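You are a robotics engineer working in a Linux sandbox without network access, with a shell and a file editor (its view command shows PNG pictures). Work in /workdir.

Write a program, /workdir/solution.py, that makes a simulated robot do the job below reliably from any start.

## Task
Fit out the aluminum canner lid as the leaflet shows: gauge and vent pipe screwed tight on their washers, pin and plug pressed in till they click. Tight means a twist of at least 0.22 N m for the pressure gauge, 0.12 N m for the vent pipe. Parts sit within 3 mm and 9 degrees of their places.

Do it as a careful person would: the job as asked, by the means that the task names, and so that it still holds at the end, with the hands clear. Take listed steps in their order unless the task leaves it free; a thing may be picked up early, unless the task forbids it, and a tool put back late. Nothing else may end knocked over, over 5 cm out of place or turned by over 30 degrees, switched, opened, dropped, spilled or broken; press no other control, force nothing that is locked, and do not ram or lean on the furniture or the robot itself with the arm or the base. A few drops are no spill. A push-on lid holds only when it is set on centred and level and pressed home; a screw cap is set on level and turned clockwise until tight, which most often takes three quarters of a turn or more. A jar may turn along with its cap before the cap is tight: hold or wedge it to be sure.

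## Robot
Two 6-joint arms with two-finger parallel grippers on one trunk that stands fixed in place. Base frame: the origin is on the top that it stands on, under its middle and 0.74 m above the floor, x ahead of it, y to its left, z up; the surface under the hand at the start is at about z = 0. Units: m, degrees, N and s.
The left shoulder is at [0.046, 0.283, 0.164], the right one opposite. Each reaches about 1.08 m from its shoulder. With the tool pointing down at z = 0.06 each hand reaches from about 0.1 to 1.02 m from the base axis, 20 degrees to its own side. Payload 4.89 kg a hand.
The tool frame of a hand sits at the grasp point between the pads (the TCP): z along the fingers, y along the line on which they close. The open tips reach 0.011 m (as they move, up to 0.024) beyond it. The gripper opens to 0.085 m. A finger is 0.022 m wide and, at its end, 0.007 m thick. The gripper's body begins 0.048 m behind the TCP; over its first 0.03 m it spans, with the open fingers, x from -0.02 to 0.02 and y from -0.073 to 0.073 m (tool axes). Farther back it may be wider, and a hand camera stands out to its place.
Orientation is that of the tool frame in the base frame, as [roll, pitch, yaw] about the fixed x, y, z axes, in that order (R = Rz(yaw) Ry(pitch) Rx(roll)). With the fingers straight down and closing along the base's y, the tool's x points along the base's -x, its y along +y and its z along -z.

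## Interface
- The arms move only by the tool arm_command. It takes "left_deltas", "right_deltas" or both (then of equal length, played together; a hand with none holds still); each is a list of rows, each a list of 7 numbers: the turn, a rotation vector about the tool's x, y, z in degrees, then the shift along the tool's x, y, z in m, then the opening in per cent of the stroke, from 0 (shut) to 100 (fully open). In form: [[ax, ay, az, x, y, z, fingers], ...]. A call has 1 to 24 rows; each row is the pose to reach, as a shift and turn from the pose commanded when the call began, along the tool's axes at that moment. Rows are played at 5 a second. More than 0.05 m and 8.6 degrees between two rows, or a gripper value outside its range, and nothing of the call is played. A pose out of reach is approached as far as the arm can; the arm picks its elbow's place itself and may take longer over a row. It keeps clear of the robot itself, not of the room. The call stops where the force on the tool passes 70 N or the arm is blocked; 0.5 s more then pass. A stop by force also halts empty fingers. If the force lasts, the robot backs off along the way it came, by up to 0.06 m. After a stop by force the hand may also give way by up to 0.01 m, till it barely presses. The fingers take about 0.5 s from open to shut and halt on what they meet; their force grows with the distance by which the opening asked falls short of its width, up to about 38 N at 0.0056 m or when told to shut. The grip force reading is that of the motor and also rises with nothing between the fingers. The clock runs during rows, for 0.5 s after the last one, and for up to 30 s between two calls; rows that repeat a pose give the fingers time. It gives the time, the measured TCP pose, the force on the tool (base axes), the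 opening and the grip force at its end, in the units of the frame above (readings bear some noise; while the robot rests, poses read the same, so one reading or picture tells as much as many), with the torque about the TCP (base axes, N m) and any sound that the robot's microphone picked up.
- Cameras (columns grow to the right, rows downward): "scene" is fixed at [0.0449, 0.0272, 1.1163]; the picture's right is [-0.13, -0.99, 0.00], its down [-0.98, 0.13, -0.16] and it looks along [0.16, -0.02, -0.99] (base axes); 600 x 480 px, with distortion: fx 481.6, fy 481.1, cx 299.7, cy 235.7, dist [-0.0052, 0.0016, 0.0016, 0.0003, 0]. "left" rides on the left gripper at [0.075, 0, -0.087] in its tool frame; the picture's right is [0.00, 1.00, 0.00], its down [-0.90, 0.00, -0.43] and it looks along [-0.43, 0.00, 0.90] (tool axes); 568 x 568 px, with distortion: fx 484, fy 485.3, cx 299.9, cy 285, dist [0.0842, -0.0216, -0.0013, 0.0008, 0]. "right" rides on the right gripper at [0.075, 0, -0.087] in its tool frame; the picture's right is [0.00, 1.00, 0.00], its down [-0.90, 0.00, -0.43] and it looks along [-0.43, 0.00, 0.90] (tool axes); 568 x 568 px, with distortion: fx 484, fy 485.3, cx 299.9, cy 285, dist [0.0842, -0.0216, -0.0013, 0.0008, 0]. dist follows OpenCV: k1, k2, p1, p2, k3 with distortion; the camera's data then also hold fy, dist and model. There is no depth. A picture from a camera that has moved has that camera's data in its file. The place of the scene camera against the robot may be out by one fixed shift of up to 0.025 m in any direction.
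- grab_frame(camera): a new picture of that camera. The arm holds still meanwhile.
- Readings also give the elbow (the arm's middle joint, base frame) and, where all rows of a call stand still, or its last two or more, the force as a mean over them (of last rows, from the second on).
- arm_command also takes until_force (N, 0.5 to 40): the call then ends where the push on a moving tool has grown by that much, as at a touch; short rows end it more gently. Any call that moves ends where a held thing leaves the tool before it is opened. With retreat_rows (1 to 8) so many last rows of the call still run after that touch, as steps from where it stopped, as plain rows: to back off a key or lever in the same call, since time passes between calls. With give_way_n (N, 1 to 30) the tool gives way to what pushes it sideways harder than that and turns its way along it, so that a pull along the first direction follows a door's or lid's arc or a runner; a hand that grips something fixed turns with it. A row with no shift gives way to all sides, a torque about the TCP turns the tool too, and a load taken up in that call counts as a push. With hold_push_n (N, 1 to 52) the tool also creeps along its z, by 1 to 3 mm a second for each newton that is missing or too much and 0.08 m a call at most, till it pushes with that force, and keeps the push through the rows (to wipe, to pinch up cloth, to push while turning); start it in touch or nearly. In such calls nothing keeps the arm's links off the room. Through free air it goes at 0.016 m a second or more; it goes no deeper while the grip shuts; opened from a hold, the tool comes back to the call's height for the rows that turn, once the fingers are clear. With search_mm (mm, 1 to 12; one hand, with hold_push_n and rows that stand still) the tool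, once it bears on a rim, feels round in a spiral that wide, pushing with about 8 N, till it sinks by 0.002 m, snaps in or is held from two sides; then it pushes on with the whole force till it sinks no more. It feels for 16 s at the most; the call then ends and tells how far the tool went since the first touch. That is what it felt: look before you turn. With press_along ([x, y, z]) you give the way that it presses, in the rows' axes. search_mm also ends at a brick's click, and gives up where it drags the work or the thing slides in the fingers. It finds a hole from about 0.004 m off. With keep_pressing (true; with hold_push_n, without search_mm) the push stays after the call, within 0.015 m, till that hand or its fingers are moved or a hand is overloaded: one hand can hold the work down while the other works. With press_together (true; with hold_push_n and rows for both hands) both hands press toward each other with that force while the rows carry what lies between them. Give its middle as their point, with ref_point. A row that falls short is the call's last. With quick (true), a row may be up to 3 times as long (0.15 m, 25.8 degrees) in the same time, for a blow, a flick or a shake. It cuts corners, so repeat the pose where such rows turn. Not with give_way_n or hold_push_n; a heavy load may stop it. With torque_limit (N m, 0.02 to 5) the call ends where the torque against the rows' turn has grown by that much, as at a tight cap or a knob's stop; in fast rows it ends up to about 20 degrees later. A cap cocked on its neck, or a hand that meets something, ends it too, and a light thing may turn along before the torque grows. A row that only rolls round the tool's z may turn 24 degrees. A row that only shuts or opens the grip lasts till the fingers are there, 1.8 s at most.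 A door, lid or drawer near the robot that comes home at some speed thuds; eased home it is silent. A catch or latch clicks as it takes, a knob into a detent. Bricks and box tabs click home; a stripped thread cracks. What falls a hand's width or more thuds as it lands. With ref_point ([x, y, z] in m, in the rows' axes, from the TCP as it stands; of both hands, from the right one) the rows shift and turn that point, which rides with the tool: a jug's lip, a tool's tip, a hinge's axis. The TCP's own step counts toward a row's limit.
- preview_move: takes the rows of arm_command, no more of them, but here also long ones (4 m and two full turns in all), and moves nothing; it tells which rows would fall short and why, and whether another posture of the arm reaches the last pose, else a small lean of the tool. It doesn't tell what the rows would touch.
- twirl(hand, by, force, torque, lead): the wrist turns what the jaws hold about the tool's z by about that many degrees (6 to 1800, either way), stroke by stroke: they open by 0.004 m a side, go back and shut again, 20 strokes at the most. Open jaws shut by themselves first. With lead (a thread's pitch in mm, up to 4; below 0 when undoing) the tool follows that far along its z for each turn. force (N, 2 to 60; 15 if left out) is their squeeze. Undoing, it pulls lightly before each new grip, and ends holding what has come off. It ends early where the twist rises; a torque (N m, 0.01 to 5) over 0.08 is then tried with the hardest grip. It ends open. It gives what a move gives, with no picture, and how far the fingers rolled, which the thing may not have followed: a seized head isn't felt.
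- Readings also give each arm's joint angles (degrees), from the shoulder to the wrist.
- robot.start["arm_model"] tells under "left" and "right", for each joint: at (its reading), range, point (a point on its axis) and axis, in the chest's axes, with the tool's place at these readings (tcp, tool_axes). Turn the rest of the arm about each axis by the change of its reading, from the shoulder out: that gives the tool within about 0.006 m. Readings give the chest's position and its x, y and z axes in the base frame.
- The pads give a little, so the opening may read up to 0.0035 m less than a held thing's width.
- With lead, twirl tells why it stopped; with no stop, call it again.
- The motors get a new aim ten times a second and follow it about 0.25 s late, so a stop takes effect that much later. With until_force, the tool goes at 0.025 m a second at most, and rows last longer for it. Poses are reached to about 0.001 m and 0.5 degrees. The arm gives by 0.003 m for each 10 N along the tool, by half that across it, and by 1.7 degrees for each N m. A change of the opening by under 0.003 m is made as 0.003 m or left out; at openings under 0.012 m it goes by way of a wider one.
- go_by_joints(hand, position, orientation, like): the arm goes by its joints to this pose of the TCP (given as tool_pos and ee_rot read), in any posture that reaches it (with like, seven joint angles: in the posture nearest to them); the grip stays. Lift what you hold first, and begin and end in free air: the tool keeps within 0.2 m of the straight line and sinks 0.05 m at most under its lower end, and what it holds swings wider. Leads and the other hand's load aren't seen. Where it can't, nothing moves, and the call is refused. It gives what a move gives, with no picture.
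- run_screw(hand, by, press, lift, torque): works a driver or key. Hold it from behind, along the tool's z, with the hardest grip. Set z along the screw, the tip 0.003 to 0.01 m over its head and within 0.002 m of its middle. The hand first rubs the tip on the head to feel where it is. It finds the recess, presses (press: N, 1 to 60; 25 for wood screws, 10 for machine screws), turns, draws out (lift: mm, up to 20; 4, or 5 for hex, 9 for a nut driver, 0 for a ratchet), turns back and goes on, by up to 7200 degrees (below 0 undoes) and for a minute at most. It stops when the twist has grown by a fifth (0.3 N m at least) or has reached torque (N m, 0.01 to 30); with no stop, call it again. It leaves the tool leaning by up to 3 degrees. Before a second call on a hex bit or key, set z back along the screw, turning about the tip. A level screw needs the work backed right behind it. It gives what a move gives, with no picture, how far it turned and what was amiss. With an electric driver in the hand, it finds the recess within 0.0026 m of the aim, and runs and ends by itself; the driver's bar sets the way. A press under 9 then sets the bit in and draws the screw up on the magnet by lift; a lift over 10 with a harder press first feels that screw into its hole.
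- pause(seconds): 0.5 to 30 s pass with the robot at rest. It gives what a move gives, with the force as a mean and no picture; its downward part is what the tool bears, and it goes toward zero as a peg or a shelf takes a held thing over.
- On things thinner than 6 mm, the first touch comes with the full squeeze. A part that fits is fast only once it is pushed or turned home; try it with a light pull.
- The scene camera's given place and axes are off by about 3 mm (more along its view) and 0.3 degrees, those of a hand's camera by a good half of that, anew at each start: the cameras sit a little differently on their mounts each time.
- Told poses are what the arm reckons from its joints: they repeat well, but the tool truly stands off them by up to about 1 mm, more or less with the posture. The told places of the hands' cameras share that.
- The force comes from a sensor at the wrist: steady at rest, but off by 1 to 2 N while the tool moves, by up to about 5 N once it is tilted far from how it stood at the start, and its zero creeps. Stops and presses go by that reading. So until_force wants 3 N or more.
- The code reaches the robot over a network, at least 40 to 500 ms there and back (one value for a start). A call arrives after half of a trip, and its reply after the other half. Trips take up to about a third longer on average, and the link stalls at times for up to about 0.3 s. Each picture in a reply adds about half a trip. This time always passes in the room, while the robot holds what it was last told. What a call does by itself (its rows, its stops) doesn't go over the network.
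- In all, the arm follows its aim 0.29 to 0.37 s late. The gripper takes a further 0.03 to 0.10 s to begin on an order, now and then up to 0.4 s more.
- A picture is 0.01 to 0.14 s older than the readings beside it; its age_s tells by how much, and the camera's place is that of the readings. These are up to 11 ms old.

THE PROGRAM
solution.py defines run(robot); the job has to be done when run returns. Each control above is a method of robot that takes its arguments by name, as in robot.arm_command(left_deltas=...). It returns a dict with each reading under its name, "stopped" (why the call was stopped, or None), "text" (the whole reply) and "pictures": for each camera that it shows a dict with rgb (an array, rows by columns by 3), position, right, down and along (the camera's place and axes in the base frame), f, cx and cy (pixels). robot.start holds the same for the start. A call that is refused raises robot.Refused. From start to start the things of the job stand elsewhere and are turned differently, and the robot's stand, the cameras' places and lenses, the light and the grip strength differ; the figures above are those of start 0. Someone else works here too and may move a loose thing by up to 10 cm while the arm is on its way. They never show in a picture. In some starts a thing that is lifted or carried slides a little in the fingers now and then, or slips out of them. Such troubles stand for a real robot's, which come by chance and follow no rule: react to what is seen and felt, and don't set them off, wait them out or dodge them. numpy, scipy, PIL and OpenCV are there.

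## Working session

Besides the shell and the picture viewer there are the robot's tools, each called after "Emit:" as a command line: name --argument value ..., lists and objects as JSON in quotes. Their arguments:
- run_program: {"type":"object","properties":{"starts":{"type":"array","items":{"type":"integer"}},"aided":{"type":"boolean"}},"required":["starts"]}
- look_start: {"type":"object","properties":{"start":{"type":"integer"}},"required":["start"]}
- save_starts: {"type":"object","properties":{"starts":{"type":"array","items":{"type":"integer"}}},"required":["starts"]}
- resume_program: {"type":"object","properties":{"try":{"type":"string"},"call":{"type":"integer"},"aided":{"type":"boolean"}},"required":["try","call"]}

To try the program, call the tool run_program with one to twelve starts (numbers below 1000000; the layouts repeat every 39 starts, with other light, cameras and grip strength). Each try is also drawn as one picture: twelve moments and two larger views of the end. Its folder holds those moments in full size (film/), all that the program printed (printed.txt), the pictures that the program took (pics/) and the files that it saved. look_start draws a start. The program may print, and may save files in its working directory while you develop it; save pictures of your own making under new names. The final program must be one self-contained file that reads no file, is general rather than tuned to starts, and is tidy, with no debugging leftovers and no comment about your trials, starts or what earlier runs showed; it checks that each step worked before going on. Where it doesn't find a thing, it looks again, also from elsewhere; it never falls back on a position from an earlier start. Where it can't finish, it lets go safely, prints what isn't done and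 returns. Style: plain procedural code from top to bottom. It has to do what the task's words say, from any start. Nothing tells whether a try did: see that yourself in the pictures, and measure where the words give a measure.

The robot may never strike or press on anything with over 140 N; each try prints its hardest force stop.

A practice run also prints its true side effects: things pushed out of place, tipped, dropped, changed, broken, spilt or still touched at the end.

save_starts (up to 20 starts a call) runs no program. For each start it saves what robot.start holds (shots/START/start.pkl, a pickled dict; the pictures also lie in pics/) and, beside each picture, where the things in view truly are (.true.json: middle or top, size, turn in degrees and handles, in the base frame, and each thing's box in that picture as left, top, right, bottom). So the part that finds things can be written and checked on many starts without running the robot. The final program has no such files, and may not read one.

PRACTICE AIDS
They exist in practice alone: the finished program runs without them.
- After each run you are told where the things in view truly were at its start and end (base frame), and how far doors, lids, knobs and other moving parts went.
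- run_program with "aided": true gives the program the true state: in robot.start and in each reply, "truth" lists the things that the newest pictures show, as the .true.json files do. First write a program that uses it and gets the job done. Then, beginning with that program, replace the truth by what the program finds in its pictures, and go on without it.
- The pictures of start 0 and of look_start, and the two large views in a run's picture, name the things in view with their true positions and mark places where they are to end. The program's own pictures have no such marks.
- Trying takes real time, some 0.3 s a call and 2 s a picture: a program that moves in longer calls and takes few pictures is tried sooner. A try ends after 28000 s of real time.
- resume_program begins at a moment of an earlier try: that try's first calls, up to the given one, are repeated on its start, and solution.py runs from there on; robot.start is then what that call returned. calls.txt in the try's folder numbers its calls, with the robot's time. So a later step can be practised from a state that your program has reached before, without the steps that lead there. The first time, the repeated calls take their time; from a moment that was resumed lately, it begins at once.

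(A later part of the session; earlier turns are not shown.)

Emit:
run_program --starts '[17,14,5,38,28,34,16,2,35,23,30,4]' --aided true

```text
start 17: the program ran to its end; ended at 116 s after 57 calls; force stops 0; side effects: none; picture: runs/010_start17/film.png
truly, at the start (base frame, m): aluminum lid middle [0.278, -0.11, 0.016], turned -178.0 degrees; red washer middle [0.371, -0.364, 0.028], turned -90.0 degrees; blue washer middle [0.319, -0.363, 0.028], turned -90.0 degrees; weight regulator middle [0.38, -0.479, 0.024], turned -42.0 degrees; weight ring middle [0.461, 0.256, 0.005], turned -11.0 degrees; weight ring middle [0.077, 0.283, 0.005], turned -37.0 degrees; pressure gauge middle [0.112, 0.277, 0.017], turned 51.0 degrees; vent pipe middle [0.515, 0.094, 0.009], turned 5.0 degrees; lock pin middle [0.362, 0.278, 0.009], turned 54.0 degrees; washer block middle [0.319, -0.363, 0.013], turned -90.0 degrees; fitting block middle [0.29, 0.15, 0.009], turned -90.0 degrees; leaflet middle [0.591, -0.18, 0.133], turned -86.0 degrees
truly, at the end (base frame, m): aluminum lid middle [0.278, -0.11, 0.016], turned -178.0 degrees; red washer middle [0.371, -0.364, 0.028], turned -90.0 degrees; blue washer middle [0.319, -0.363, 0.028], turned -90.0 degrees; weight regulator middle [0.38, -0.479, 0.024], turned -42.0 degrees; weight ring middle [0.461, 0.256, 0.005], turned -11.0 degrees; weight ring middle [0.077, 0.283, 0.005], turned -37.0 degrees; pressure gauge middle [0.112, 0.277, 0.017], turned 51.0 degrees; vent pipe middle [0.515, 0.094, 0.009], turned 5.0 degrees; lock pin middle [0.362, 0.278, 0.009], turned 54.0 degrees; safety plug middle [0.22, -0.283, 0.01], turned -50.0 degrees; fitting block middle [0.29, 0.15, 0.009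], turned -90.0 degrees
['aluminum lid', 'blue washer', 'fitting block', 'leaflet', 'lock pin', 'pressure gauge', 'red washer', 'safety plug', 'vent pipe', 'washer block', 'weight regulator', 'weight ring', 'weight ring']

start 14: the program ran to its end; ended at 121 s after 59 calls; force stops 0; side effects: none; picture: runs/010_start14/film.png
truly, at the start (base frame, m): aluminum lid middle [0.356, -0.046, 0.016], turned -81.0 degrees; red washer middle [0.403, -0.34, 0.028], turned -105.0 degrees; blue washer middle [0.353, -0.326, 0.028], turned -105.0 degrees; weight regulator middle [0.159, -0.135, 0.024], turned -99.0 degrees; weight ring middle [0.343, 0.342, 0.005], turned 49.0 degrees; weight ring middle [0.294, 0.414, 0.005], turned 73.0 degrees; pressure gauge middle [0.462, 0.187, 0.041], turned -111.0 degrees; vent pipe middle [0.19, 0.37, 0.009], turned -134.0 degrees; lock pin middle [0.248, 0.317, 0.009], turned 86.0 degrees; safety plug middle [0.16, -0.324, 0.01], turned 29.0 degrees; leaflet middle [0.64, -0.136, 0.133], turned -89.0 degrees; washer block middle [0.353, -0.326, 0.013], turned -105.0 degrees
truly, at the end (base frame, m): aluminum lid middle [0.356, -0.046, 0.016], turned -81.0 degrees; red washer middle [0.403, -0.34, 0.028], turned -105.0 degrees; blue washer middle [0.353, -0.326, 0.028], turned -105.0 degrees; weight regulator middle [0.159, -0.135, 0.024], turned -99.0 degrees; weight ring middle [0.343, 0.342, 0.005], turned 49.0 degrees; weight ring middle [0.294, 0.414, 0.005], turned 73.0 degrees; pressure gauge middle [0.462, 0.187, 0.041], turned -111.0 degrees; vent pipe middle [0.19, 0.37, 0.009], turned -134.0 degrees; lock pin middle [0.248, 0.317, 0.009], turned 86.0 degrees; safety plug middle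 [0.16, -0.324, 0.01], turned 29.0 degrees; fitting block middle [0.29, 0.2, 0.009], turned -90.0 degrees
['aluminum lid', 'blue washer', 'fitting block', 'leaflet', 'lock pin', 'pressure gauge', 'red washer', 'safety plug', 'vent pipe', 'washer block', 'weight regulator', 'weight ring', 'weight ring']

start 5: the program ran to its end; ended at 177 s after 69 calls; force stops 0; side effects: none; picture: runs/010_start5/film.png
truly, at the start (base frame, m): aluminum lid middle [0.257, -0.032, 0.016], turned 180.0 degrees; red washer middle [0.526, -0.243, 0.028], turned -64.0 degrees; blue washer middle [0.479, -0.265, 0.028], turned -64.0 degrees; weight regulator middle [0.163, -0.383, 0.024], turned 15.0 degrees; weight ring middle [0.372, 0.376, 0.005], turned 42.0 degrees; weight ring middle [0.266, 0.385, 0.005], turned -125.0 degrees; pressure gauge middle [0.312, 0.164, 0.012], turned -120.0 degrees; vent pipe middle [0.484, 0.321, 0.009], turned 64.0 degrees; lock pin middle [0.154, 0.161, 0.009], turned 169.0 degrees; safety plug middle [0.445, -0.207, 0.01], turned 105.0 degrees; leaflet middle [0.678, 0.079, 0.133], turned -81.0 degrees; washer block middle [0.479, -0.265, 0.013], turned -64.0 degrees; fitting block middle [0.34, 0.25, 0.009], turned -90.0 degrees
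truly, at the end (base frame, m): aluminum lid middle [0.257, -0.032, 0.016], turned 180.0 degrees; red washer middle [0.526, -0.243, 0.028], turned -64.0 degrees; blue washer middle [0.479, -0.265, 0.028], turned -64.0 degrees; weight regulator middle [0.163, -0.383, 0.024], turned 15.0 degrees; weight ring middle [0.372, 0.376, 0.005], turned 42.0 degrees; weight ring middle [0.266, 0.385, 0.005], turned -125.0 degrees; pressure gauge middle [0.312, 0.164, 0.012], turned -120.0 degrees; vent pipe middle [0.484, 0.321, 0.009], turned 64.0 degrees; lock pin middle [0.154, 0.161, 0.009], turned 169.0 degrees; safety plug middle [0.445, -0.207, 0.01], turned 105.0 degrees; fitting block middle [0.34, 0.25, 0.009], turned -90.0 degrees
['aluminum lid', 'blue washer', 'fitting block', 'leaflet', 'lock pin', 'pressure gauge', 'red washer', 'safety plug', 'vent pipe', 'washer block', 'weight regulator', 'weight ring', 'weight ring']

start 38: the program ran to its end; ended at 130 s after 59 calls; force stops 0; side effects: none; picture: runs/010_start38/film.png
truly, at the start (base frame, m): aluminum lid middle [0.315, 0.023, 0.016], turned 17.0 degrees; red washer middle [0.47, -0.211, 0.028], turned -85.0 degrees; blue washer middle [0.418, -0.215, 0.028], turned -85.0 degrees; weight regulator middle [0.319, -0.308, 0.024], turned -20.0 degrees; weight ring middle [0.415, 0.363, 0.005], turned 70.0 degrees; weight ring middle [0.342, 0.359, 0.005], turned -54.0 degrees; pressure gauge middle [0.1, 0.197, 0.012], turned -69.0 degrees; vent pipe middle [0.178, 0.361, 0.009], turned -118.0 degrees; lock pin middle [0.339, 0.424, 0.009], turned -146.0 degrees; safety plug middle [0.336, -0.375, 0.01], turned 175.0 degrees; leaflet middle [0.692, 0.008, 0.133], turned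 -84.0 degrees; washer block middle [0.418, -0.215, 0.013], turned -85.0 degrees
truly, at the end (base frame, m): aluminum lid middle [0.315, 0.023, 0.016], turned 17.0 degrees; red washer middle [0.47, -0.211, 0.028], turned -85.0 degrees; blue washer middle [0.418, -0.215, 0.028], turned -85.0 degrees; weight regulator middle [0.319, -0.308, 0.024], turned -20.0 degrees; weight ring middle [0.415, 0.363, 0.005], turned 70.0 degrees; weight ring middle [0.342, 0.359, 0.005], turned -54.0 degrees; pressure gauge middle [0.1, 0.197, 0.012], turned -69.0 degrees; vent pipe middle [0.178, 0.361, 0.009], turned -118.0 degrees; lock pin middle [0.339, 0.424, 0.009], turned -146.0 degrees; safety plug middle [0.336, -0.375, 0.01], turned 175.0 degrees; fitting block middle [0.34, 0.25, 0.009], turned -90.0 degrees
['aluminum lid', 'blue washer', 'fitting block', 'leaflet', 'lock pin', 'pressure gauge', 'red washer', 'safety plug', 'vent pipe', 'washer block', 'weight regulator', 'weight ring', 'weight ring']

start 28: the program ran to its end; ended at 118 s after 57 calls; force stops 0; side effects: none; picture: runs/010_start28/film.png
truly, at the start (base frame, m): aluminum lid middle [0.359, -0.061, 0.016], turned -9.0 degrees; red washer middle [0.295, -0.276, 0.028], turned -74.0 degrees; blue washer middle [0.245, -0.29, 0.028], turned -74.0 degrees; weight regulator middle [0.32, -0.473, 0.024], turned 158.0 degrees; weight ring middle [0.466, 0.224, 0.005], turned -69.0 degrees; weight ring middle [0.396, 0.401, 0.005], turned 77.0 degrees; pressure gauge middle [0.462, 0.187, 0.017], turned 18.0 degrees; vent pipe middle [0.22, 0.284, 0.009], turned -67.0 degrees; lock pin middle [0.258, 0.14, 0.009], turned -48.0 degrees; safety plug middle [0.301, -0.396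, 0.01], turned 13.0 degrees; leaflet middle [0.663, -0.079, 0.133], turned -90.0 degrees; fitting block middle [0.34, 0.2, 0.009], turned -90.0 degrees; washer block middle [0.245, -0.29, 0.013], turned -74.0 degrees
truly, at the end (base frame, m): aluminum lid middle [0.359, -0.061, 0.016], turned -9.0 degrees; red washer middle [0.295, -0.276, 0.028], turned -74.0 degrees; blue washer middle [0.245, -0.29, 0.028], turned -74.0 degrees; weight regulator middle [0.32, -0.473, 0.024], turned 158.0 degrees; weight ring middle [0.396, 0.401, 0.005], turned 77.0 degrees; safety plug middle [0.301, -0.396, 0.01], turned 13.0 degrees
['aluminum lid', 'blue washer', 'fitting block', 'leaflet', 'lock pin', 'pressure gauge', 'red washer', 'safety plug', 'vent pipe', 'washer block', 'weight regulator', 'weight ring', 'weight ring']

start 34: the program ran to its end; ended at 125 s after 58 calls; force stops 0; side effects: none; picture: runs/010_start34/film.png
truly, at the start (base frame, m): aluminum lid middle [0.271, -0.047, 0.016], turned -155.0 degrees; red washer middle [0.468, -0.357, 0.028], turned -113.0 degrees; blue washer middle [0.42, -0.337, 0.028], turned -113.0 degrees; weight regulator middle [0.246, -0.384, 0.024], turned 23.0 degrees; weight ring middle [0.098, 0.203, 0.005], turned -140.0 degrees; weight ring middle [0.475, 0.354, 0.005], turned -108.0 degrees; pressure gauge middle [0.438, 0.344, 0.012], turned -13.0 degrees; lock pin middle [0.354, 0.283, 0.009], turned -112.0 degrees; safety plug middle [0.253, -0.297, 0.01], turned -161.0 degrees; leaflet middle [0.659, -0.11, 0.133], turned -99.0 degrees; fitting block middle [0.34, 0.2, 0.009], turned -90.0 degrees; washer block middle [0.42, -0.337, 0.013], turned -113.0 degrees
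truly, at the end (base frame, m): aluminum lid middle [0.271, -0.047, 0.016], turned -155.0 degrees; red washer middle [0.468, -0.357, 0.028], turned -113.0 degrees; blue washer middle [0.42, -0.337, 0.028], turned -113.0 degrees; weight regulator middle [0.246, -0.384, 0.024], turned 23.0 degrees; weight ring middle [0.098, 0.203, 0.005], turned -140.0 degrees; weight ring middle [0.475, 0.354, 0.005], turned -108.0 degrees; pressure gauge middle [0.438, 0.344, 0.012], turned -13.0 degrees; safety plug middle [0.253, -0.297, 0.01], turned -161.0 degrees
['aluminum lid', 'blue washer', 'fitting block', 'leaflet', 'lock pin', 'pressure gauge', 'red washer', 'safety plug', 'vent pipe', 'washer block', 'weight regulator', 'weight ring', 'weight ring']

start 16: the program ran to its end; ended at 129 s after 59 calls; force stops 0; side effects: none; picture: runs/010_start16/film.png
truly, at the start (base frame, m): aluminum lid middle [0.302, 0.049, 0.016], turned -81.0 degrees; red washer middle [0.24, -0.221, 0.028], turned -91.0 degrees; blue washer middle [0.188, -0.22, 0.028], turned -91.0 degrees; weight regulator middle [0.288, -0.3, 0.024], turned -82.0 degrees; weight ring middle [0.257, 0.396, 0.005], turned 161.0 degrees; weight ring middle [0.065, 0.275, 0.005], turned -88.0 degrees; pressure gauge middle [0.412, 0.296, 0.012], turned -62.0 degrees; vent pipe middle [0.049, 0.113, 0.009], turned 19.0 degrees; lock pin middle [0.34, 0.379, 0.009], turned 52.0 degrees; safety plug middle [0.083, 0.049, 0.01], turned -31.0 degrees; leaflet middle [0.595, 0.081, 0.133], turned -85.0 degrees; washer block middle [0.188, -0.22, 0.013], turned -91.0 degrees
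truly, at the end (base frame, m): aluminum lid middle [0.302, 0.049, 0.016], turned -81.0 degrees; red washer middle [0.24, -0.221, 0.028], turned -91.0 degrees; blue washer middle [0.188, -0.22, 0.028], turned -91.0 degrees; weight regulator middle [0.288, -0.3, 0.024], turned -82.0 degrees; weight ring middle [0.257, 0.396, 0.005], turned 161.0 degrees; weight ring middle [0.065, 0.275, 0.005], turned -88.0 degrees; vent pipe middle [0.049, 0.113, 0.009], turned 19.0 degrees; lock pin middle [0.34, 0.379, 0.009], turned 52.0 degrees; safety plug middle [0.083, 0.049, 0.01], turned -31.0 degrees; fitting block middle [0.24, 0.3, 0.009], turned -90.0 degrees
['aluminum lid', 'blue washer', 'fitting block', 'leaflet', 'lock pin', 'pressure gauge', 'red washer', 'safety plug', 'vent pipe', 'washer block', 'weight regulator', 'weight ring', 'weight ring']

start 2: the program ran to its end; ended at 132 s after 59 calls; force stops 0; side effects: none; picture: runs/010_start2/film.png
truly, at the start (base frame, m): aluminum lid middle [0.284, 0.02, 0.016], turned -91.0 degrees; red washer middle [0.364, -0.291, 0.028], turned -86.0 degrees; blue washer middle [0.312, -0.294, 0.028], turned -86.0 degrees; weight regulator middle [0.427, -0.19, 0.024], turned 97.0 degrees; weight ring middle [0.235, 0.339, 0.005], turned 26.0 degrees; weight ring middle [0.308, 0.333, 0.005], turned 167.0 degrees; lock pin middle [0.174, 0.394, 0.009], turned -103.0 degrees; safety plug middle [0.174, -0.185, 0.01], turned 45.0 degrees; leaflet middle [0.583, -0.021, 0.133], turned -93.0 degrees; washer block middle [0.312, -0.294, 0.013], turned -86.0 degrees
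truly, at the end (base frame, m): aluminum lid middle [0.284, 0.02, 0.016], turned -91.0 degrees; red washer middle [0.364, -0.291, 0.028], turned -86.0 degrees; blue washer middle [0.312, -0.294, 0.028], turned -86.0 degrees; weight ring middle [0.235, 0.339, 0.005], turned 26.0 degrees; weight ring middle [0.308, 0.333, 0.005], turned 167.0 degrees; pressure gauge middle [0.099, 0.275, 0.012], turned -1.0 degrees; vent pipe middle [0.434, 0.246, 0.009], turned -80.0 degrees; lock pin middle [0.174, 0.394, 0.009], turned -103.0 degrees; safety plug middle [0.174, -0.185, 0.01], turned 45.0 degrees
['aluminum lid', 'blue washer', 'fitting block', 'leaflet', 'lock pin', 'pressure gauge', 'red washer', 'safety plug', 'vent pipe', 'washer block', 'weight regulator', 'weight ring', 'weight ring']

start 35: the program ran to its end; ended at 121 s after 59 calls; force stops 0; side effects: none; picture: runs/010_start35/film.png
truly, at the start (base frame, m): aluminum lid middle [0.387, -0.063, 0.016], turned 88.0 degrees; red washer middle [0.347, -0.341, 0.028], turned -96.0 degrees; blue washer middle [0.295, -0.335, 0.028], turned -96.0 degrees; weight regulator middle [0.445, -0.433, 0.024], turned -88.0 degrees; weight ring middle [0.273, 0.296, 0.005], turned -121.0 degrees; weight ring middle [0.421, 0.299, 0.005], turned 48.0 degrees; pressure gauge middle [0.45, 0.173, 0.012], turned 17.0 degrees; vent pipe middle [0.194, 0.356, 0.009], turned -70.0 degrees; lock pin middle [0.344, 0.287, 0.009], turned -13.0 degrees; safety plug middle [0.293, -0.444, 0.01], turned -111.0 degrees; leaflet middle [0.685, -0.086, 0.133], turned -96.0 degrees; washer block middle [0.295, -0.335, 0.013], turned -96.0 degrees; fitting block middle [0.34, 0.2, 0.009], turned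 -90.0 degrees
truly, at the end (base frame, m): aluminum lid middle [0.387, -0.063, 0.016], turned 88.0 degrees; red washer middle [0.347, -0.341, 0.028], turned -96.0 degrees; blue washer middle [0.295, -0.335, 0.028], turned -96.0 degrees; weight regulator middle [0.445, -0.433, 0.024], turned -88.0 degrees; weight ring middle [0.273, 0.296, 0.005], turned -121.0 degrees; weight ring middle [0.421, 0.299, 0.005], turned 48.0 degrees; pressure gauge middle [0.45, 0.173, 0.012], turned 17.0 degrees; vent pipe middle [0.194, 0.356, 0.009], turned -70.0 degrees; safety plug middle [0.293, -0.444, 0.01], turned -111.0 degrees; fitting block middle [0.34, 0.2, 0.009], turned -90.0 degrees
['aluminum lid', 'blue washer', 'fitting block', 'leaflet', 'lock pin', 'pressure gauge', 'red washer', 'safety plug', 'vent pipe', 'washer block', 'weight regulator', 'weight ring', 'weight ring']

start 23: the program ran to its end; ended at 147 s after 59 calls; force stops 0; side effects: none; picture: runs/010_start23/film.png
truly, at the start (base frame, m): aluminum lid middle [0.289, -0.041, 0.016], turned 2.0 degrees; red washer middle [0.373, -0.238, 0.028], turned -75.0 degrees; blue washer middle [0.323, -0.251, 0.028], turned -75.0 degrees; weight ring middle [0.043, 0.224, 0.005], turned -118.0 degrees; pressure gauge middle [0.389, 0.167, 0.012], turned 12.0 degrees; vent pipe middle [0.25, 0.302, 0.009], turned 46.0 degrees; lock pin middle [0.324, 0.4, 0.009], turned 168.0 degrees; safety plug middle [0.11, -0.271, 0.01], turned -89.0 degrees; leaflet middle [0.663, -0.123, 0.133], turned -90.0 degrees
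truly, at the end (base frame, m): aluminum lid middle [0.289, -0.041, 0.016], turned 2.0 degrees; red washer middle [0.373, -0.238, 0.028], turned -75.0 degrees; blue washer middle [0.323, -0.251, 0.028], turned -75.0 degrees; weight regulator middle [0.028, -0.293, 0.024], turned 133.0 degrees; weight ring middle [0.178, 0.367, 0.005], turned 139.0 degrees; weight ring middle [0.043, 0.224, 0.005], turned -118.0 degrees; pressure gauge middle [0.389, 0.167, 0.012], turned 12.0 degrees; vent pipe middle [0.25, 0.302, 0.009], turned 46.0 degrees; lock pin middle [0.324, 0.4, 0.009], turned 168.0 degrees; safety plug middle [0.11, -0.271, 0.01], turned -89.0 degrees; fitting block middle [0.29, 0.25, 0.009], turned -90.0 degrees
['aluminum lid', 'blue washer', 'fitting block', 'leaflet', 'lock pin', 'pressure gauge', 'red washer', 'safety plug', 'vent pipe', 'washer block', 'weight regulator', 'weight ring', 'weight ring']

start 30: the program ran to its end; ended at 131 s after 58 calls; force stops 0; side effects: none; picture: runs/010_start30/film.png
truly, at the start (base frame, m): aluminum lid middle [0.375, -0.054, 0.016], turned -91.0 degrees; red washer middle [0.514, -0.338, 0.028], turned -117.0 degrees; blue washer middle [0.467, -0.315, 0.028], turned -117.0 degrees; weight regulator middle [0.239, -0.354, 0.024], turned 143.0 degrees; weight ring middle [0.193, 0.281, 0.005], turned -122.0 degrees; weight ring middle [0.307, 0.318, 0.005], turned 71.0 degrees; pressure gauge middle [0.151, 0.136, 0.012], turned -165.0 degrees; vent pipe middle [0.436, 0.282, 0.009], turned 89.0 degrees; lock pin middle [0.454, 0.146, 0.009], turned 109.0 degrees; safety plug middle [0.166, -0.019, 0.01], turned 145.0 degrees; leaflet middle [0.702, 0.011, 0.133], turned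 -86.0 degrees; washer block middle [0.467, -0.315, 0.013], turned -117.0 degrees; fitting block middle [0.34, 0.2, 0.009], turned -90.0 degrees
truly, at the end (base frame, m): aluminum lid middle [0.375, -0.054, 0.016], turned -91.0 degrees; red washer middle [0.514, -0.338, 0.028], turned -117.0 degrees; blue washer middle [0.467, -0.315, 0.028], turned -117.0 degrees; weight regulator middle [0.239, -0.354, 0.024], turned 143.0 degrees; weight ring middle [0.193, 0.281, 0.005], turned -122.0 degrees; weight ring middle [0.307, 0.318, 0.005], turned 71.0 degrees; pressure gauge middle [0.151, 0.136, 0.012], turned -165.0 degrees; vent pipe middle [0.436, 0.282, 0.009], turned 89.0 degrees; lock pin middle [0.454, 0.146, 0.009], turned 109.0 degrees; safety plug middle [0.166, -0.019, 0.01], turned 145.0 degrees; fitting block middle [0.34, 0.2, 0.009], turned -90.0 degrees
['aluminum lid', 'blue washer', 'fitting block', 'leaflet', 'lock pin', 'pressure gauge', 'red washer', 'safety plug', 'vent pipe', 'washer block', 'weight regulator', 'weight ring', 'weight ring']

start 4: the program ran to its end; ended at 185 s after 69 calls; force stops 0; side effects: none; picture: runs/010_start4/film.png
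truly, at the start (base frame, m): aluminum lid middle [0.324, 0.029, 0.016], turned 83.0 degrees; red washer middle [0.415, -0.234, 0.028], turned -94.0 degrees; blue washer middle [0.363, -0.23, 0.028], turned -94.0 degrees; weight ring middle [0.074, 0.293, 0.005], turned 156.0 degrees; pressure gauge middle [0.497, 0.287, 0.012], turned 128.0 degrees; vent pipe middle [0.318, 0.371, 0.009], turned -75.0 degrees; lock pin middle [0.143, 0.251, 0.009], turned 69.0 degrees; safety plug middle [0.224, -0.184, 0.01], turned 26.0 degrees; leaflet middle [0.685, 0.102, 0.133], turned -86.0 degrees; fitting block middle [0.34, 0.3, 0.009], turned -90.0 degrees; washer block middle [0.363, -0.23, 0.013], turned -94.0 degrees
truly, at the end (base frame, m): aluminum lid middle [0.324, 0.029, 0.016], turned 83.0 degrees; red washer middle [0.415, -0.234, 0.028], turned -94.0 degrees; blue washer middle [0.363, -0.23, 0.028], turned -94.0 degrees; weight regulator middle [0.102, -0.31, 0.024], turned 56.0 degrees; weight ring middle [0.276, 0.494, 0.005], turned 59.0 degrees; weight ring middle [0.074, 0.293, 0.005], turned 156.0 degrees; pressure gauge middle [0.497, 0.287, 0.012], turned 128.0 degrees; vent pipe middle [0.318, 0.371, 0.009], turned -75.0 degrees; lock pin middle [0.143, 0.251, 0.009], turned 69.0 degrees; safety plug middle [0.224, -0.184, 0.01], turned 26.0 degrees; fitting block middle [0.34, 0.3, 0.009], turned -90.0 degrees
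['aluminum lid', 'blue washer', 'fitting block', 'leaflet', 'lock pin', 'pressure gauge', 'red washer', 'safety plug', 'vent pipe', 'washer block', 'weight regulator', 'weight ring', 'weight ring']
```

```bash
cd /workdir; ls; cat src/a_head.py src/b_kin.py
```

```text
crop.py
devkit.py
e1.py
e2.py
e3.py
e4.py
e4b.py
e5.py
e6.py
lib0.py
logs.py
mock.py
mont.py
pics
runs
shots
solution.py
src
start0
t1.py
t2.py
t3.py
t4.py
t5.py
t6.py
tab.py
tab.txt
v
"""Fits out the canner lid in the leaflet's order: plug and pin, washers, vent pipe, gauge, regulator, rings.

Lengths are in metres and angles in degrees. A pose is a pair of a position and a rotation matrix.
"""
import itertools

import cv2
import numpy as np
from scipy.optimize import least_squares, minimize
from scipy.spatial.transform import Rotation

MM = 0.001
HANDS = ("left", "right")
UP = np.array([0.0, 0.0, 1.0])
cell = {}


# ---------------------------------------------------------------- geometry

def turn(axis, angle):
    """The rotation by an angle about the axis 'x', 'y' or 'z'."""
    return Rotation.from_euler(axis, angle, degrees=True).as_matrix()


def tool_axes(yaw, lean=0.0):
    """Fingers down, the hand camera facing the heading yaw; a positive lean tips the fingers that way."""
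    return turn("z", yaw) @ turn("y", 180 - lean)


def heading(vector):
    return float(np.degrees(np.arctan2(vector[1], vector[0])))


def direction(yaw):
    return np.array([np.cos(np.radians(yaw)), np.sin(np.radians(yaw)), 0.0])


def wrap(angle, period=360.0):
    return (angle + period / 2) % period - period / 2


def angle_between(a, b):
    return float(np.degrees(np.arccos(np.clip(a @ b / norm(a) / norm(b), -1, 1))))


def norm(vector):
    return float(np.linalg.norm(vector))


def compose(outer, inner):
    return outer[0] + outer[1] @ inner[0], outer[1] @ inner[1]


def invert(pose):
    return -pose[1].T @ pose[0], pose[1].T


def shifted(pose, shift):
    return pose[0] + shift, pose[1]


def place(pose, points):
    """Points given in a pose's own axes, in the outer frame."""
    return np.asarray(points) @ pose[1].T + pose[0]


# ---------------------------------------------------------------- the arms

UPPER_ARM, FOREARM, ARM_OFFSET, WRIST, HAND_LENGTH = 0.425, 0.392, 0.134, 0.100, 0.242
CAMERA_PLACE = np.array([0.075, 0.0, -0.0875])
CAMERA_AXES = np.array([[0.0, -0.9027, -0.4303], [1.0, 0.0, 0.0], [0.0, -0.4303, 0.9027]])
STROKE = 0.085


def read_arms(start):
    """Takes each arm's shoulder axis and joint ranges from the robot's own model."""
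    cell["base"], cell["range"] = {}, {}
    for hand in HANDS:
        model = start["arm_model"][hand]
        cell["base"][hand] = np.array(start["chest position"]) + model["point"][0]
        cell["range"][hand] = np.delete(np.array(model["range"]), 2, axis=0)


def mirror(hand):
    """The right arm is the left one's mirror image."""
    return np.array([1.0, 1.0 if hand == "left" else -1.0, 1.0])


def forward(hand, joints):
    """For rows of six joint angles: the TCP, the tool's axes and the points that the links run through."""
    q = np.radians(np.atleast_2d(joints)).T[..., None]
    ahead = np.cos(q[0]) * [1, 0, 0] - np.sin(q[0]) * [0, 1, 0]
    aside = np.cross(UP, ahead)
    pitch = q[1] + q[2] - q[3]
    elbow = UPPER_ARM * (np.sin(q[1]) * ahead + np.cos(q[1]) * UP)
    wrist = elbow + FOREARM * (np.sin(q[1] + q[2]) * ahead + np.cos(q[1] + q[2]) * UP)
    link = np.cos(pitch) * ahead - np.sin(pitch) * UP
    z = np.sin(q[4]) * np.cross(aside, link) - np.cos(q[4]) * aside
    x = -np.cos(q[5]) * link + np.sin(q[5]) * np.cross(z, link)
    knee = wrist - ARM_OFFSET * aside
    last = knee + WRIST * link
    points = [0 * ahead - 0.14 * UP, 0 * ahead, -0.145 * aside, elbow - 0.145 * aside, elbow, wrist, knee, last,
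              last + 0.12 * z, last + HAND_LENGTH * z]
    flip = mirror(hand)
    points = np.stack(points, axis=1) * flip + cell["base"][hand]
    axes = np.stack([x, np.cross(z, x), z], axis=2) * flip[:, None] * flip
    return points[:, -1], axes, points[:, :-1]


def inverse(hand, positions, axes):
    """Joint angles with the elbow up for rows of poses; NaN where a pose is out of reach."""
    flip = mirror(hand)
    axes = np.reshape(axes, (-1, 3, 3)) * flip[:, None] * flip
    x, z = axes[:, :, 0], axes[:, :, 2]
    last = (np.reshape(positions, (-1, 3)) - cell["base"][hand]) * flip - HAND_LENGTH * z
    with np.errstate(invalid="ignore"):
        pan = -np.arctan2(last[:, 1], last[:, 0]) - np.arcsin(ARM_OFFSET / np.hypot(last[:, 0], last[:, 1]))
        ahead = np.stack([np.cos(pan), -np.sin(pan), 0 * pan], axis=1)
        pitch = np.arctan2(-np.sum(z * ahead, axis=1), -z[:, 2])
        swing = np.arccos(-np.sum(z * np.cross(UP, ahead), axis=1))
        link = np.cos(pitch)[:, None] * ahead - np.sin(pitch)[:, None] * UP
        wrist = last - WRIST * link
        out, high = np.sum(wrist * ahead, axis=1), wrist[:, 2]
        bend = np.arccos((out ** 2 + high ** 2 - UPPER_ARM ** 2 - FOREARM ** 2) / (2 * UPPER_ARM * FOREARM))
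    lift = np.arctan2(out, high) - np.arctan2(FOREARM * np.sin(bend), UPPER_ARM + FOREARM * np.cos(bend))
    roll = np.arctan2(np.sum(x * np.cross(z, link), axis=1), -np.sum(x * link, axis=1))
    joints = np.degrees(np.stack([pan, lift, bend, lift + bend - pitch, swing, roll], axis=1))
    joints[:, 0] = wrap(joints[:, 0])
    return joints
```

```bash
cd /workdir; cat src/c_clear.py src/d_move.py
```

```text
# ---------------------------------------------------------------- clearance

# For each link between two of forward()'s points: its radius and how many balls stand for it.
LINKS = [(0.066, 3), (0.068, 4), (0.056, 9), (0.068, 4), (0.046, 9), (0.056, 4), (0.054, 3), (0.043, 4)]
SELF_GAP = 0.026


def tip_reach(width):
    """How far the finger tips reach beyond the TCP at an opening."""
    return np.sqrt(0.05715 ** 2 - (width / 2 - 0.0054) ** 2) - 0.0328


def hand_balls(width):
    """Balls (x, y, z, radius) that fill the gripper and its camera, in the tool's axes."""
    tip, half = tip_reach(width), width / 2
    balls = [(0, 0, -0.068, 0.022), (0, 0, -0.108, 0.039), (0.078, 0, -0.092, 0.025), (0.045, 0, -0.112, 0.018)]
    for side in (-1, 1):
        balls += [(x, side * (half + 0.0035), tip - back, 0.0035)
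                  for x in (-0.0075, 0, 0.0075) for back in (0.0035, 0.011, 0.019, 0.027)]
        balls += [(x, side * (half + out), tip - back, radius)
                  for x in (-0.005, 0.005) for out, back, radius in ((0.009, 0.041, 0.010), (0.016, 0.056, 0.014))]
        balls += [(0, side * 0.028, -0.068, 0.021), (0, side * 0.052, -0.068, 0.021), (0, side * 0.042, -0.092, 0.022)]
    return np.array(balls)


def arm_balls(hand, joints, width, load=None):
    """Centres and radii of balls that fill an arm and its load, and the link that each belongs to."""
    tcp, axes, points = forward(hand, joints)
    centres, radii, links = [], [], []
    for i, (radius, count) in enumerate(LINKS):
        share = np.linspace(0, 1, count)[None, :, None]
        centres.append(points[:, i:i + 1] * (1 - share) + points[:, i + 1:i + 2] * share)
        radii += [radius] * count
        links += [i] * count
    own = hand_balls(width) if load is None else np.vstack([hand_balls(width), load])
    centres.append(tcp[:, None] + np.einsum("nij,kj->nki", axes, own[:, :3]))
    return np.concatenate(centres, axis=1), np.r_[radii, own[:, 3]], np.r_[links, [len(LINKS)] * len(own)]


def box(pose, *size):
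    return pose, np.array(size) / 2


def cylinder(pose, radius, height):
    return pose, np.array([radius, height / 2])


def distance_to(solid, points):
    """Signed distance from points to a box or a cylinder."""
    (centre, axes), half = solid
    local = (points - centre) @ axes
    if len(half) == 2:
        local = np.stack([np.hypot(local[..., 0], local[..., 1]), local[..., 2]], axis=-1)
    beyond = np.abs(local) - half
    return np.linalg.norm(np.maximum(beyond, 0), axis=-1) + np.minimum(beyond.max(axis=-1), 0)


def trunk_solids():
    """The robot's foot, its bracket and the mast that leans back from it."""
    upright = np.eye(3)
    return [cylinder((np.array([0, 0, 0.045]), upright), 0.05, 0.09),
            box((np.array([-0.022, 0, 0.095]), upright), 0.19, 0.054, 0.02),
            cylinder((np.array([-0.109, 0, 0.59]), turn("y", -12.2)), 0.02, 1.0)]


def clearance(hand, joints, width, solids, load=None, as_it_stands=False):
    """For rows of joint angles: the gap between the arm and the solids, the robot itself and the table.

    The other arm counts as parked, unless it is to be taken as it stands.
    """
    joints = np.atleast_2d(joints)
    low, high = cell["range"][hand].T
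    possible = np.all((joints > low + 1.5) & (joints < high - 1.5), axis=1)
    possible &= (np.abs(joints[:, 2] - 90) < 68) & (np.abs(joints[:, 4] - 90) < 72)
    gaps = np.full(len(joints), -1.0)
    if not possible.any():
        return gaps
    centres, radii, links = arm_balls(hand, joints[possible], width, load)
    bulky = (links > 1) & (radii > 0.015)
    gap = (centres[:, bulky, 2] - radii[bulky]).min(axis=1)
    moving = links > 1
    for solid in solids + trunk_solids():
        gap = np.minimum(gap, (distance_to(solid, centres[:, moving]) - radii[moving]).min(axis=1))
    other = HANDS[hand == "left"]
    other_centres, other_radii, other_links = arm_balls(other, joints_of(other) if as_it_stands else PARKED, STROKE)
    big = other_radii > 0.012
    pairs = [(links > 1, other_centres[:, big], other_radii[big] + SELF_GAP),
             (links > 5, centres[:, links < 3], radii[links < 3] + SELF_GAP),
             (links > 7, centres[:, links == 4], radii[links == 4])]
    for mine, theirs, their_radii in pairs:
        own = centres[:, mine]
        squared = (own ** 2).sum(2)[:, :, None] + (theirs ** 2).sum(2)[:, None] - 2 * own @ theirs.transpose(0, 2, 1)
        apart = np.sqrt(np.maximum(squared, 0)) - radii[mine][:, None] - their_radii
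        gap = np.minimum(gap, apart.min(axis=(1, 2)))
    gaps[possible] = gap
    return gaps


# ---------------------------------------------------------------- moving

PARKED = np.array([-155.0, 0.0, 100.0, 100.0, 90.0, -60.0])
RAISED = np.array([0.0, -15.0, 95.0, 80.0, 90.0, 0.0])


class Setback(Exception):
    """A step did not go as meant; the caller looks again and retries."""


def joints_of(hand):
    return np.delete(np.array(cell["now"][hand + "_joint angles"], float), 2)


def width_of(hand):
    return float(cell["now"][hand + "_grip_width"])


def force_on(hand):
    return np.array(cell["now"][hand + "_ft_force"], float)


def pose_of(hand):
    axes = Rotation.from_euler("xyz", cell["now"][hand + "_ee_rot"], degrees=True).as_matrix()
    return np.array(cell["now"][hand + "_tool_pos"], float), axes


def call(control, **arguments):
    """Runs one of the robot's moving controls and keeps its readings."""
    try:
        cell["now"] = getattr(cell["robot"], control)(**arguments)
    except cell["robot"].Refused as refusal:
        raise Setback(f"{control} was refused: {refusal}") from None
    return cell["now"]


def play(hand, poses, **options):
    """Sends the TCP through poses, a row each; returns the last reply."""
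    for first in range(0, len(poses), 20):
        rows, here = [], invert(pose_of(hand))
        for pose in poses[first:first + 20]:
            shift, axes = compose(here, pose)
            row = np.r_[Rotation.from_matrix(axes).as_rotvec(degrees=True), shift, cell["opening"][hand] / STROKE * 100]
            rows.append(row.tolist())
        reply = call("arm_command", **{hand + "_deltas": rows}, **options)
        if reply["stopped"]:
            break
    return reply


def between(start, end, shares):
    """Poses on the straight way from one pose to another."""
    swing = Rotation.from_matrix(start[1].T @ end[1]).as_rotvec()
    return [(start[0] + s * (end[0] - start[0]), start[1] @ Rotation.from_rotvec(s * swing).as_matrix()) for s in shares]


def glide(hand, pose, step=0.015, **options):
    """Moves the TCP in a straight line, by one step a row."""
    here = pose_of(hand)
    swing = np.degrees(Rotation.from_matrix(here[1].T @ pose[1]).magnitude())
    count = int(max(norm(pose[0] - here[0]) / step, swing / 6)) + 1
    return play(hand, between(here, pose, np.arange(1, count + 1) / count), **options)


def settle(hand, pose):
    """Takes out what the last move has left between the TCP and a pose."""
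    for _ in range(2):
        here = pose_of(hand)
        if norm(here[0] - pose[0]) < 0.25 * MM and Rotation.from_matrix(here[1].T @ pose[1]).magnitude() < 0.004:
            break
        glide(hand, pose)


def grip(hand, opening):
    """Asks the fingers for an opening and returns the width that they reach."""
    cell["opening"][hand] = float(np.clip(opening, 0, STROKE))
    play(hand, [pose_of(hand)] * 2)
    return width_of(hand)


def route(hand, goal):
    """Joint angles to pass on a free way to the goal: as low as is safe, or else by way of other postures."""
    start, width, load = joints_of(hand), width_of(hand), load_balls(hand)
    solids = known_solids() + [box((np.array([0.4, 0, 0]), np.eye(3)), 1.4, 2.0, 2 * clutter_height())]
    ends = forward(hand, [start, goal])
    end_gaps = clearance(hand, [start, goal], width, solids, load, True)
    firm_gaps = clearance(hand, [start, goal], width, solids[:-1], load, True)

    def free(a, b):
        joints = np.linspace(a, b, int(np.abs(a - b).max() / 2.5) + 4)
        away = np.linalg.norm(forward(hand, joints)[0][:, None] - ends[0], axis=2)
        for things, gaps, slope in ((solids, end_gaps, 0.5), (solids[:-1], firm_gaps, 0.1)):
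            needed = np.minimum(0.012, (gaps - 1.5 * MM + slope * away).min(axis=1))
            if not np.all(clearance(hand, joints, width, things, load, True) >= needed):
                return False
        return True

    def lifted(end, height):
        position = np.r_[ends[0][end, :2], max(height, ends[0][end, 2])]
        return inverse(hand, position, ends[1][end])[0]

    if free(start, goal):
        return [goal]
    heights = (0.09, 0.12, 0.16, 0.21, 0.28, 0.36)
    outs, ins = ([q for q in (lifted(end, height) for height in heights) if np.isfinite(q).all()] for end in (0, 1))
    outs = [start] + [q for q in outs if np.abs(q - start).max() > 0.5 and free(start, q)]
    ins = [goal] + [q for q in ins if np.abs(q - goal).max() > 0.5 and free(q, goal)]
    for i, j in sorted(itertools.product(range(len(outs)), range(len(ins))), key=sum)[1:]:
        if free(outs[i], ins[j]):
            return [outs[i], ins[j], goal]
    chance = np.random.default_rng(0)
    for attempt in range(150):
        a, b = outs[-1 - attempt % 2 * chance.integers(len(outs))], ins[-1 - attempt % 2 * chance.integers(len(ins))]
        stops = [np.r_[q[0], RAISED[1:5], q[5]] + chance.normal(size=6) * [25, 15, 15, 20, 15, 50] * min(attempt / 30, 1)
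                 for q in (a, b)]
        if free(a, stops[0]) and free(stops[1], b) and free(*stops):
            return [a, *stops, b, goal]
    raise Setback(f"no free way for the {hand} arm")


def travel_to_joints(hand, goal):
    """Follows a free route in rows that start and end gently."""
    corners = [joints_of(hand)] + route(hand, goal)
    joints = np.vstack([np.linspace(a, b, 60) for a, b in zip(corners, corners[1:])])
    tcp, axes, _ = forward(hand, joints)
    swing = np.degrees(Rotation.from_matrix(axes[:-1].transpose(0, 2, 1) @ axes[1:]).magnitude())
    rows = np.max([np.linalg.norm(np.diff(tcp, axis=0), axis=1) / 0.04, swing / 7.5,
                   np.abs(np.diff(joints, axis=0)).max(axis=1) / 8], axis=0)
    if cell["held"][hand]:
        rows = rows * 1.4
    rows = np.r_[0, np.cumsum(rows + 1e-9)]
    marks = np.linspace(0, rows[-1], int(rows[-1]) + 2)
    marks = np.r_[marks[1] / 2, marks[1:-1], marks[-1] - marks[1] / 2, marks[-1], marks[-1]]
    tcp, axes, _ = forward(hand, np.stack([np.interp(marks, rows, column) for column in joints.T], axis=1))
    reply = play(hand, list(zip(tcp, axes)))
    if reply["stopped"] or norm(pose_of(hand)[0] - tcp[-1]) > 0.006:
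        raise Setback(f"the {hand} arm did not get there: {reply['stopped'] or 'it fell short'}")


def park(hand):
    if np.abs(joints_of(hand) - PARKED).max() > 5:
        travel_to_joints(hand, PARKED)


def travel(hand, pose):
    """Parks the other arm and brings this one to a pose."""
    park(HANDS[hand == "left"])
    goal = inverse(hand, *pose)[0]
    if not np.isfinite(goal).all():
        raise Setback(f"a pose is out of the {hand} arm's reach")
    travel_to_joints(hand, goal)
```

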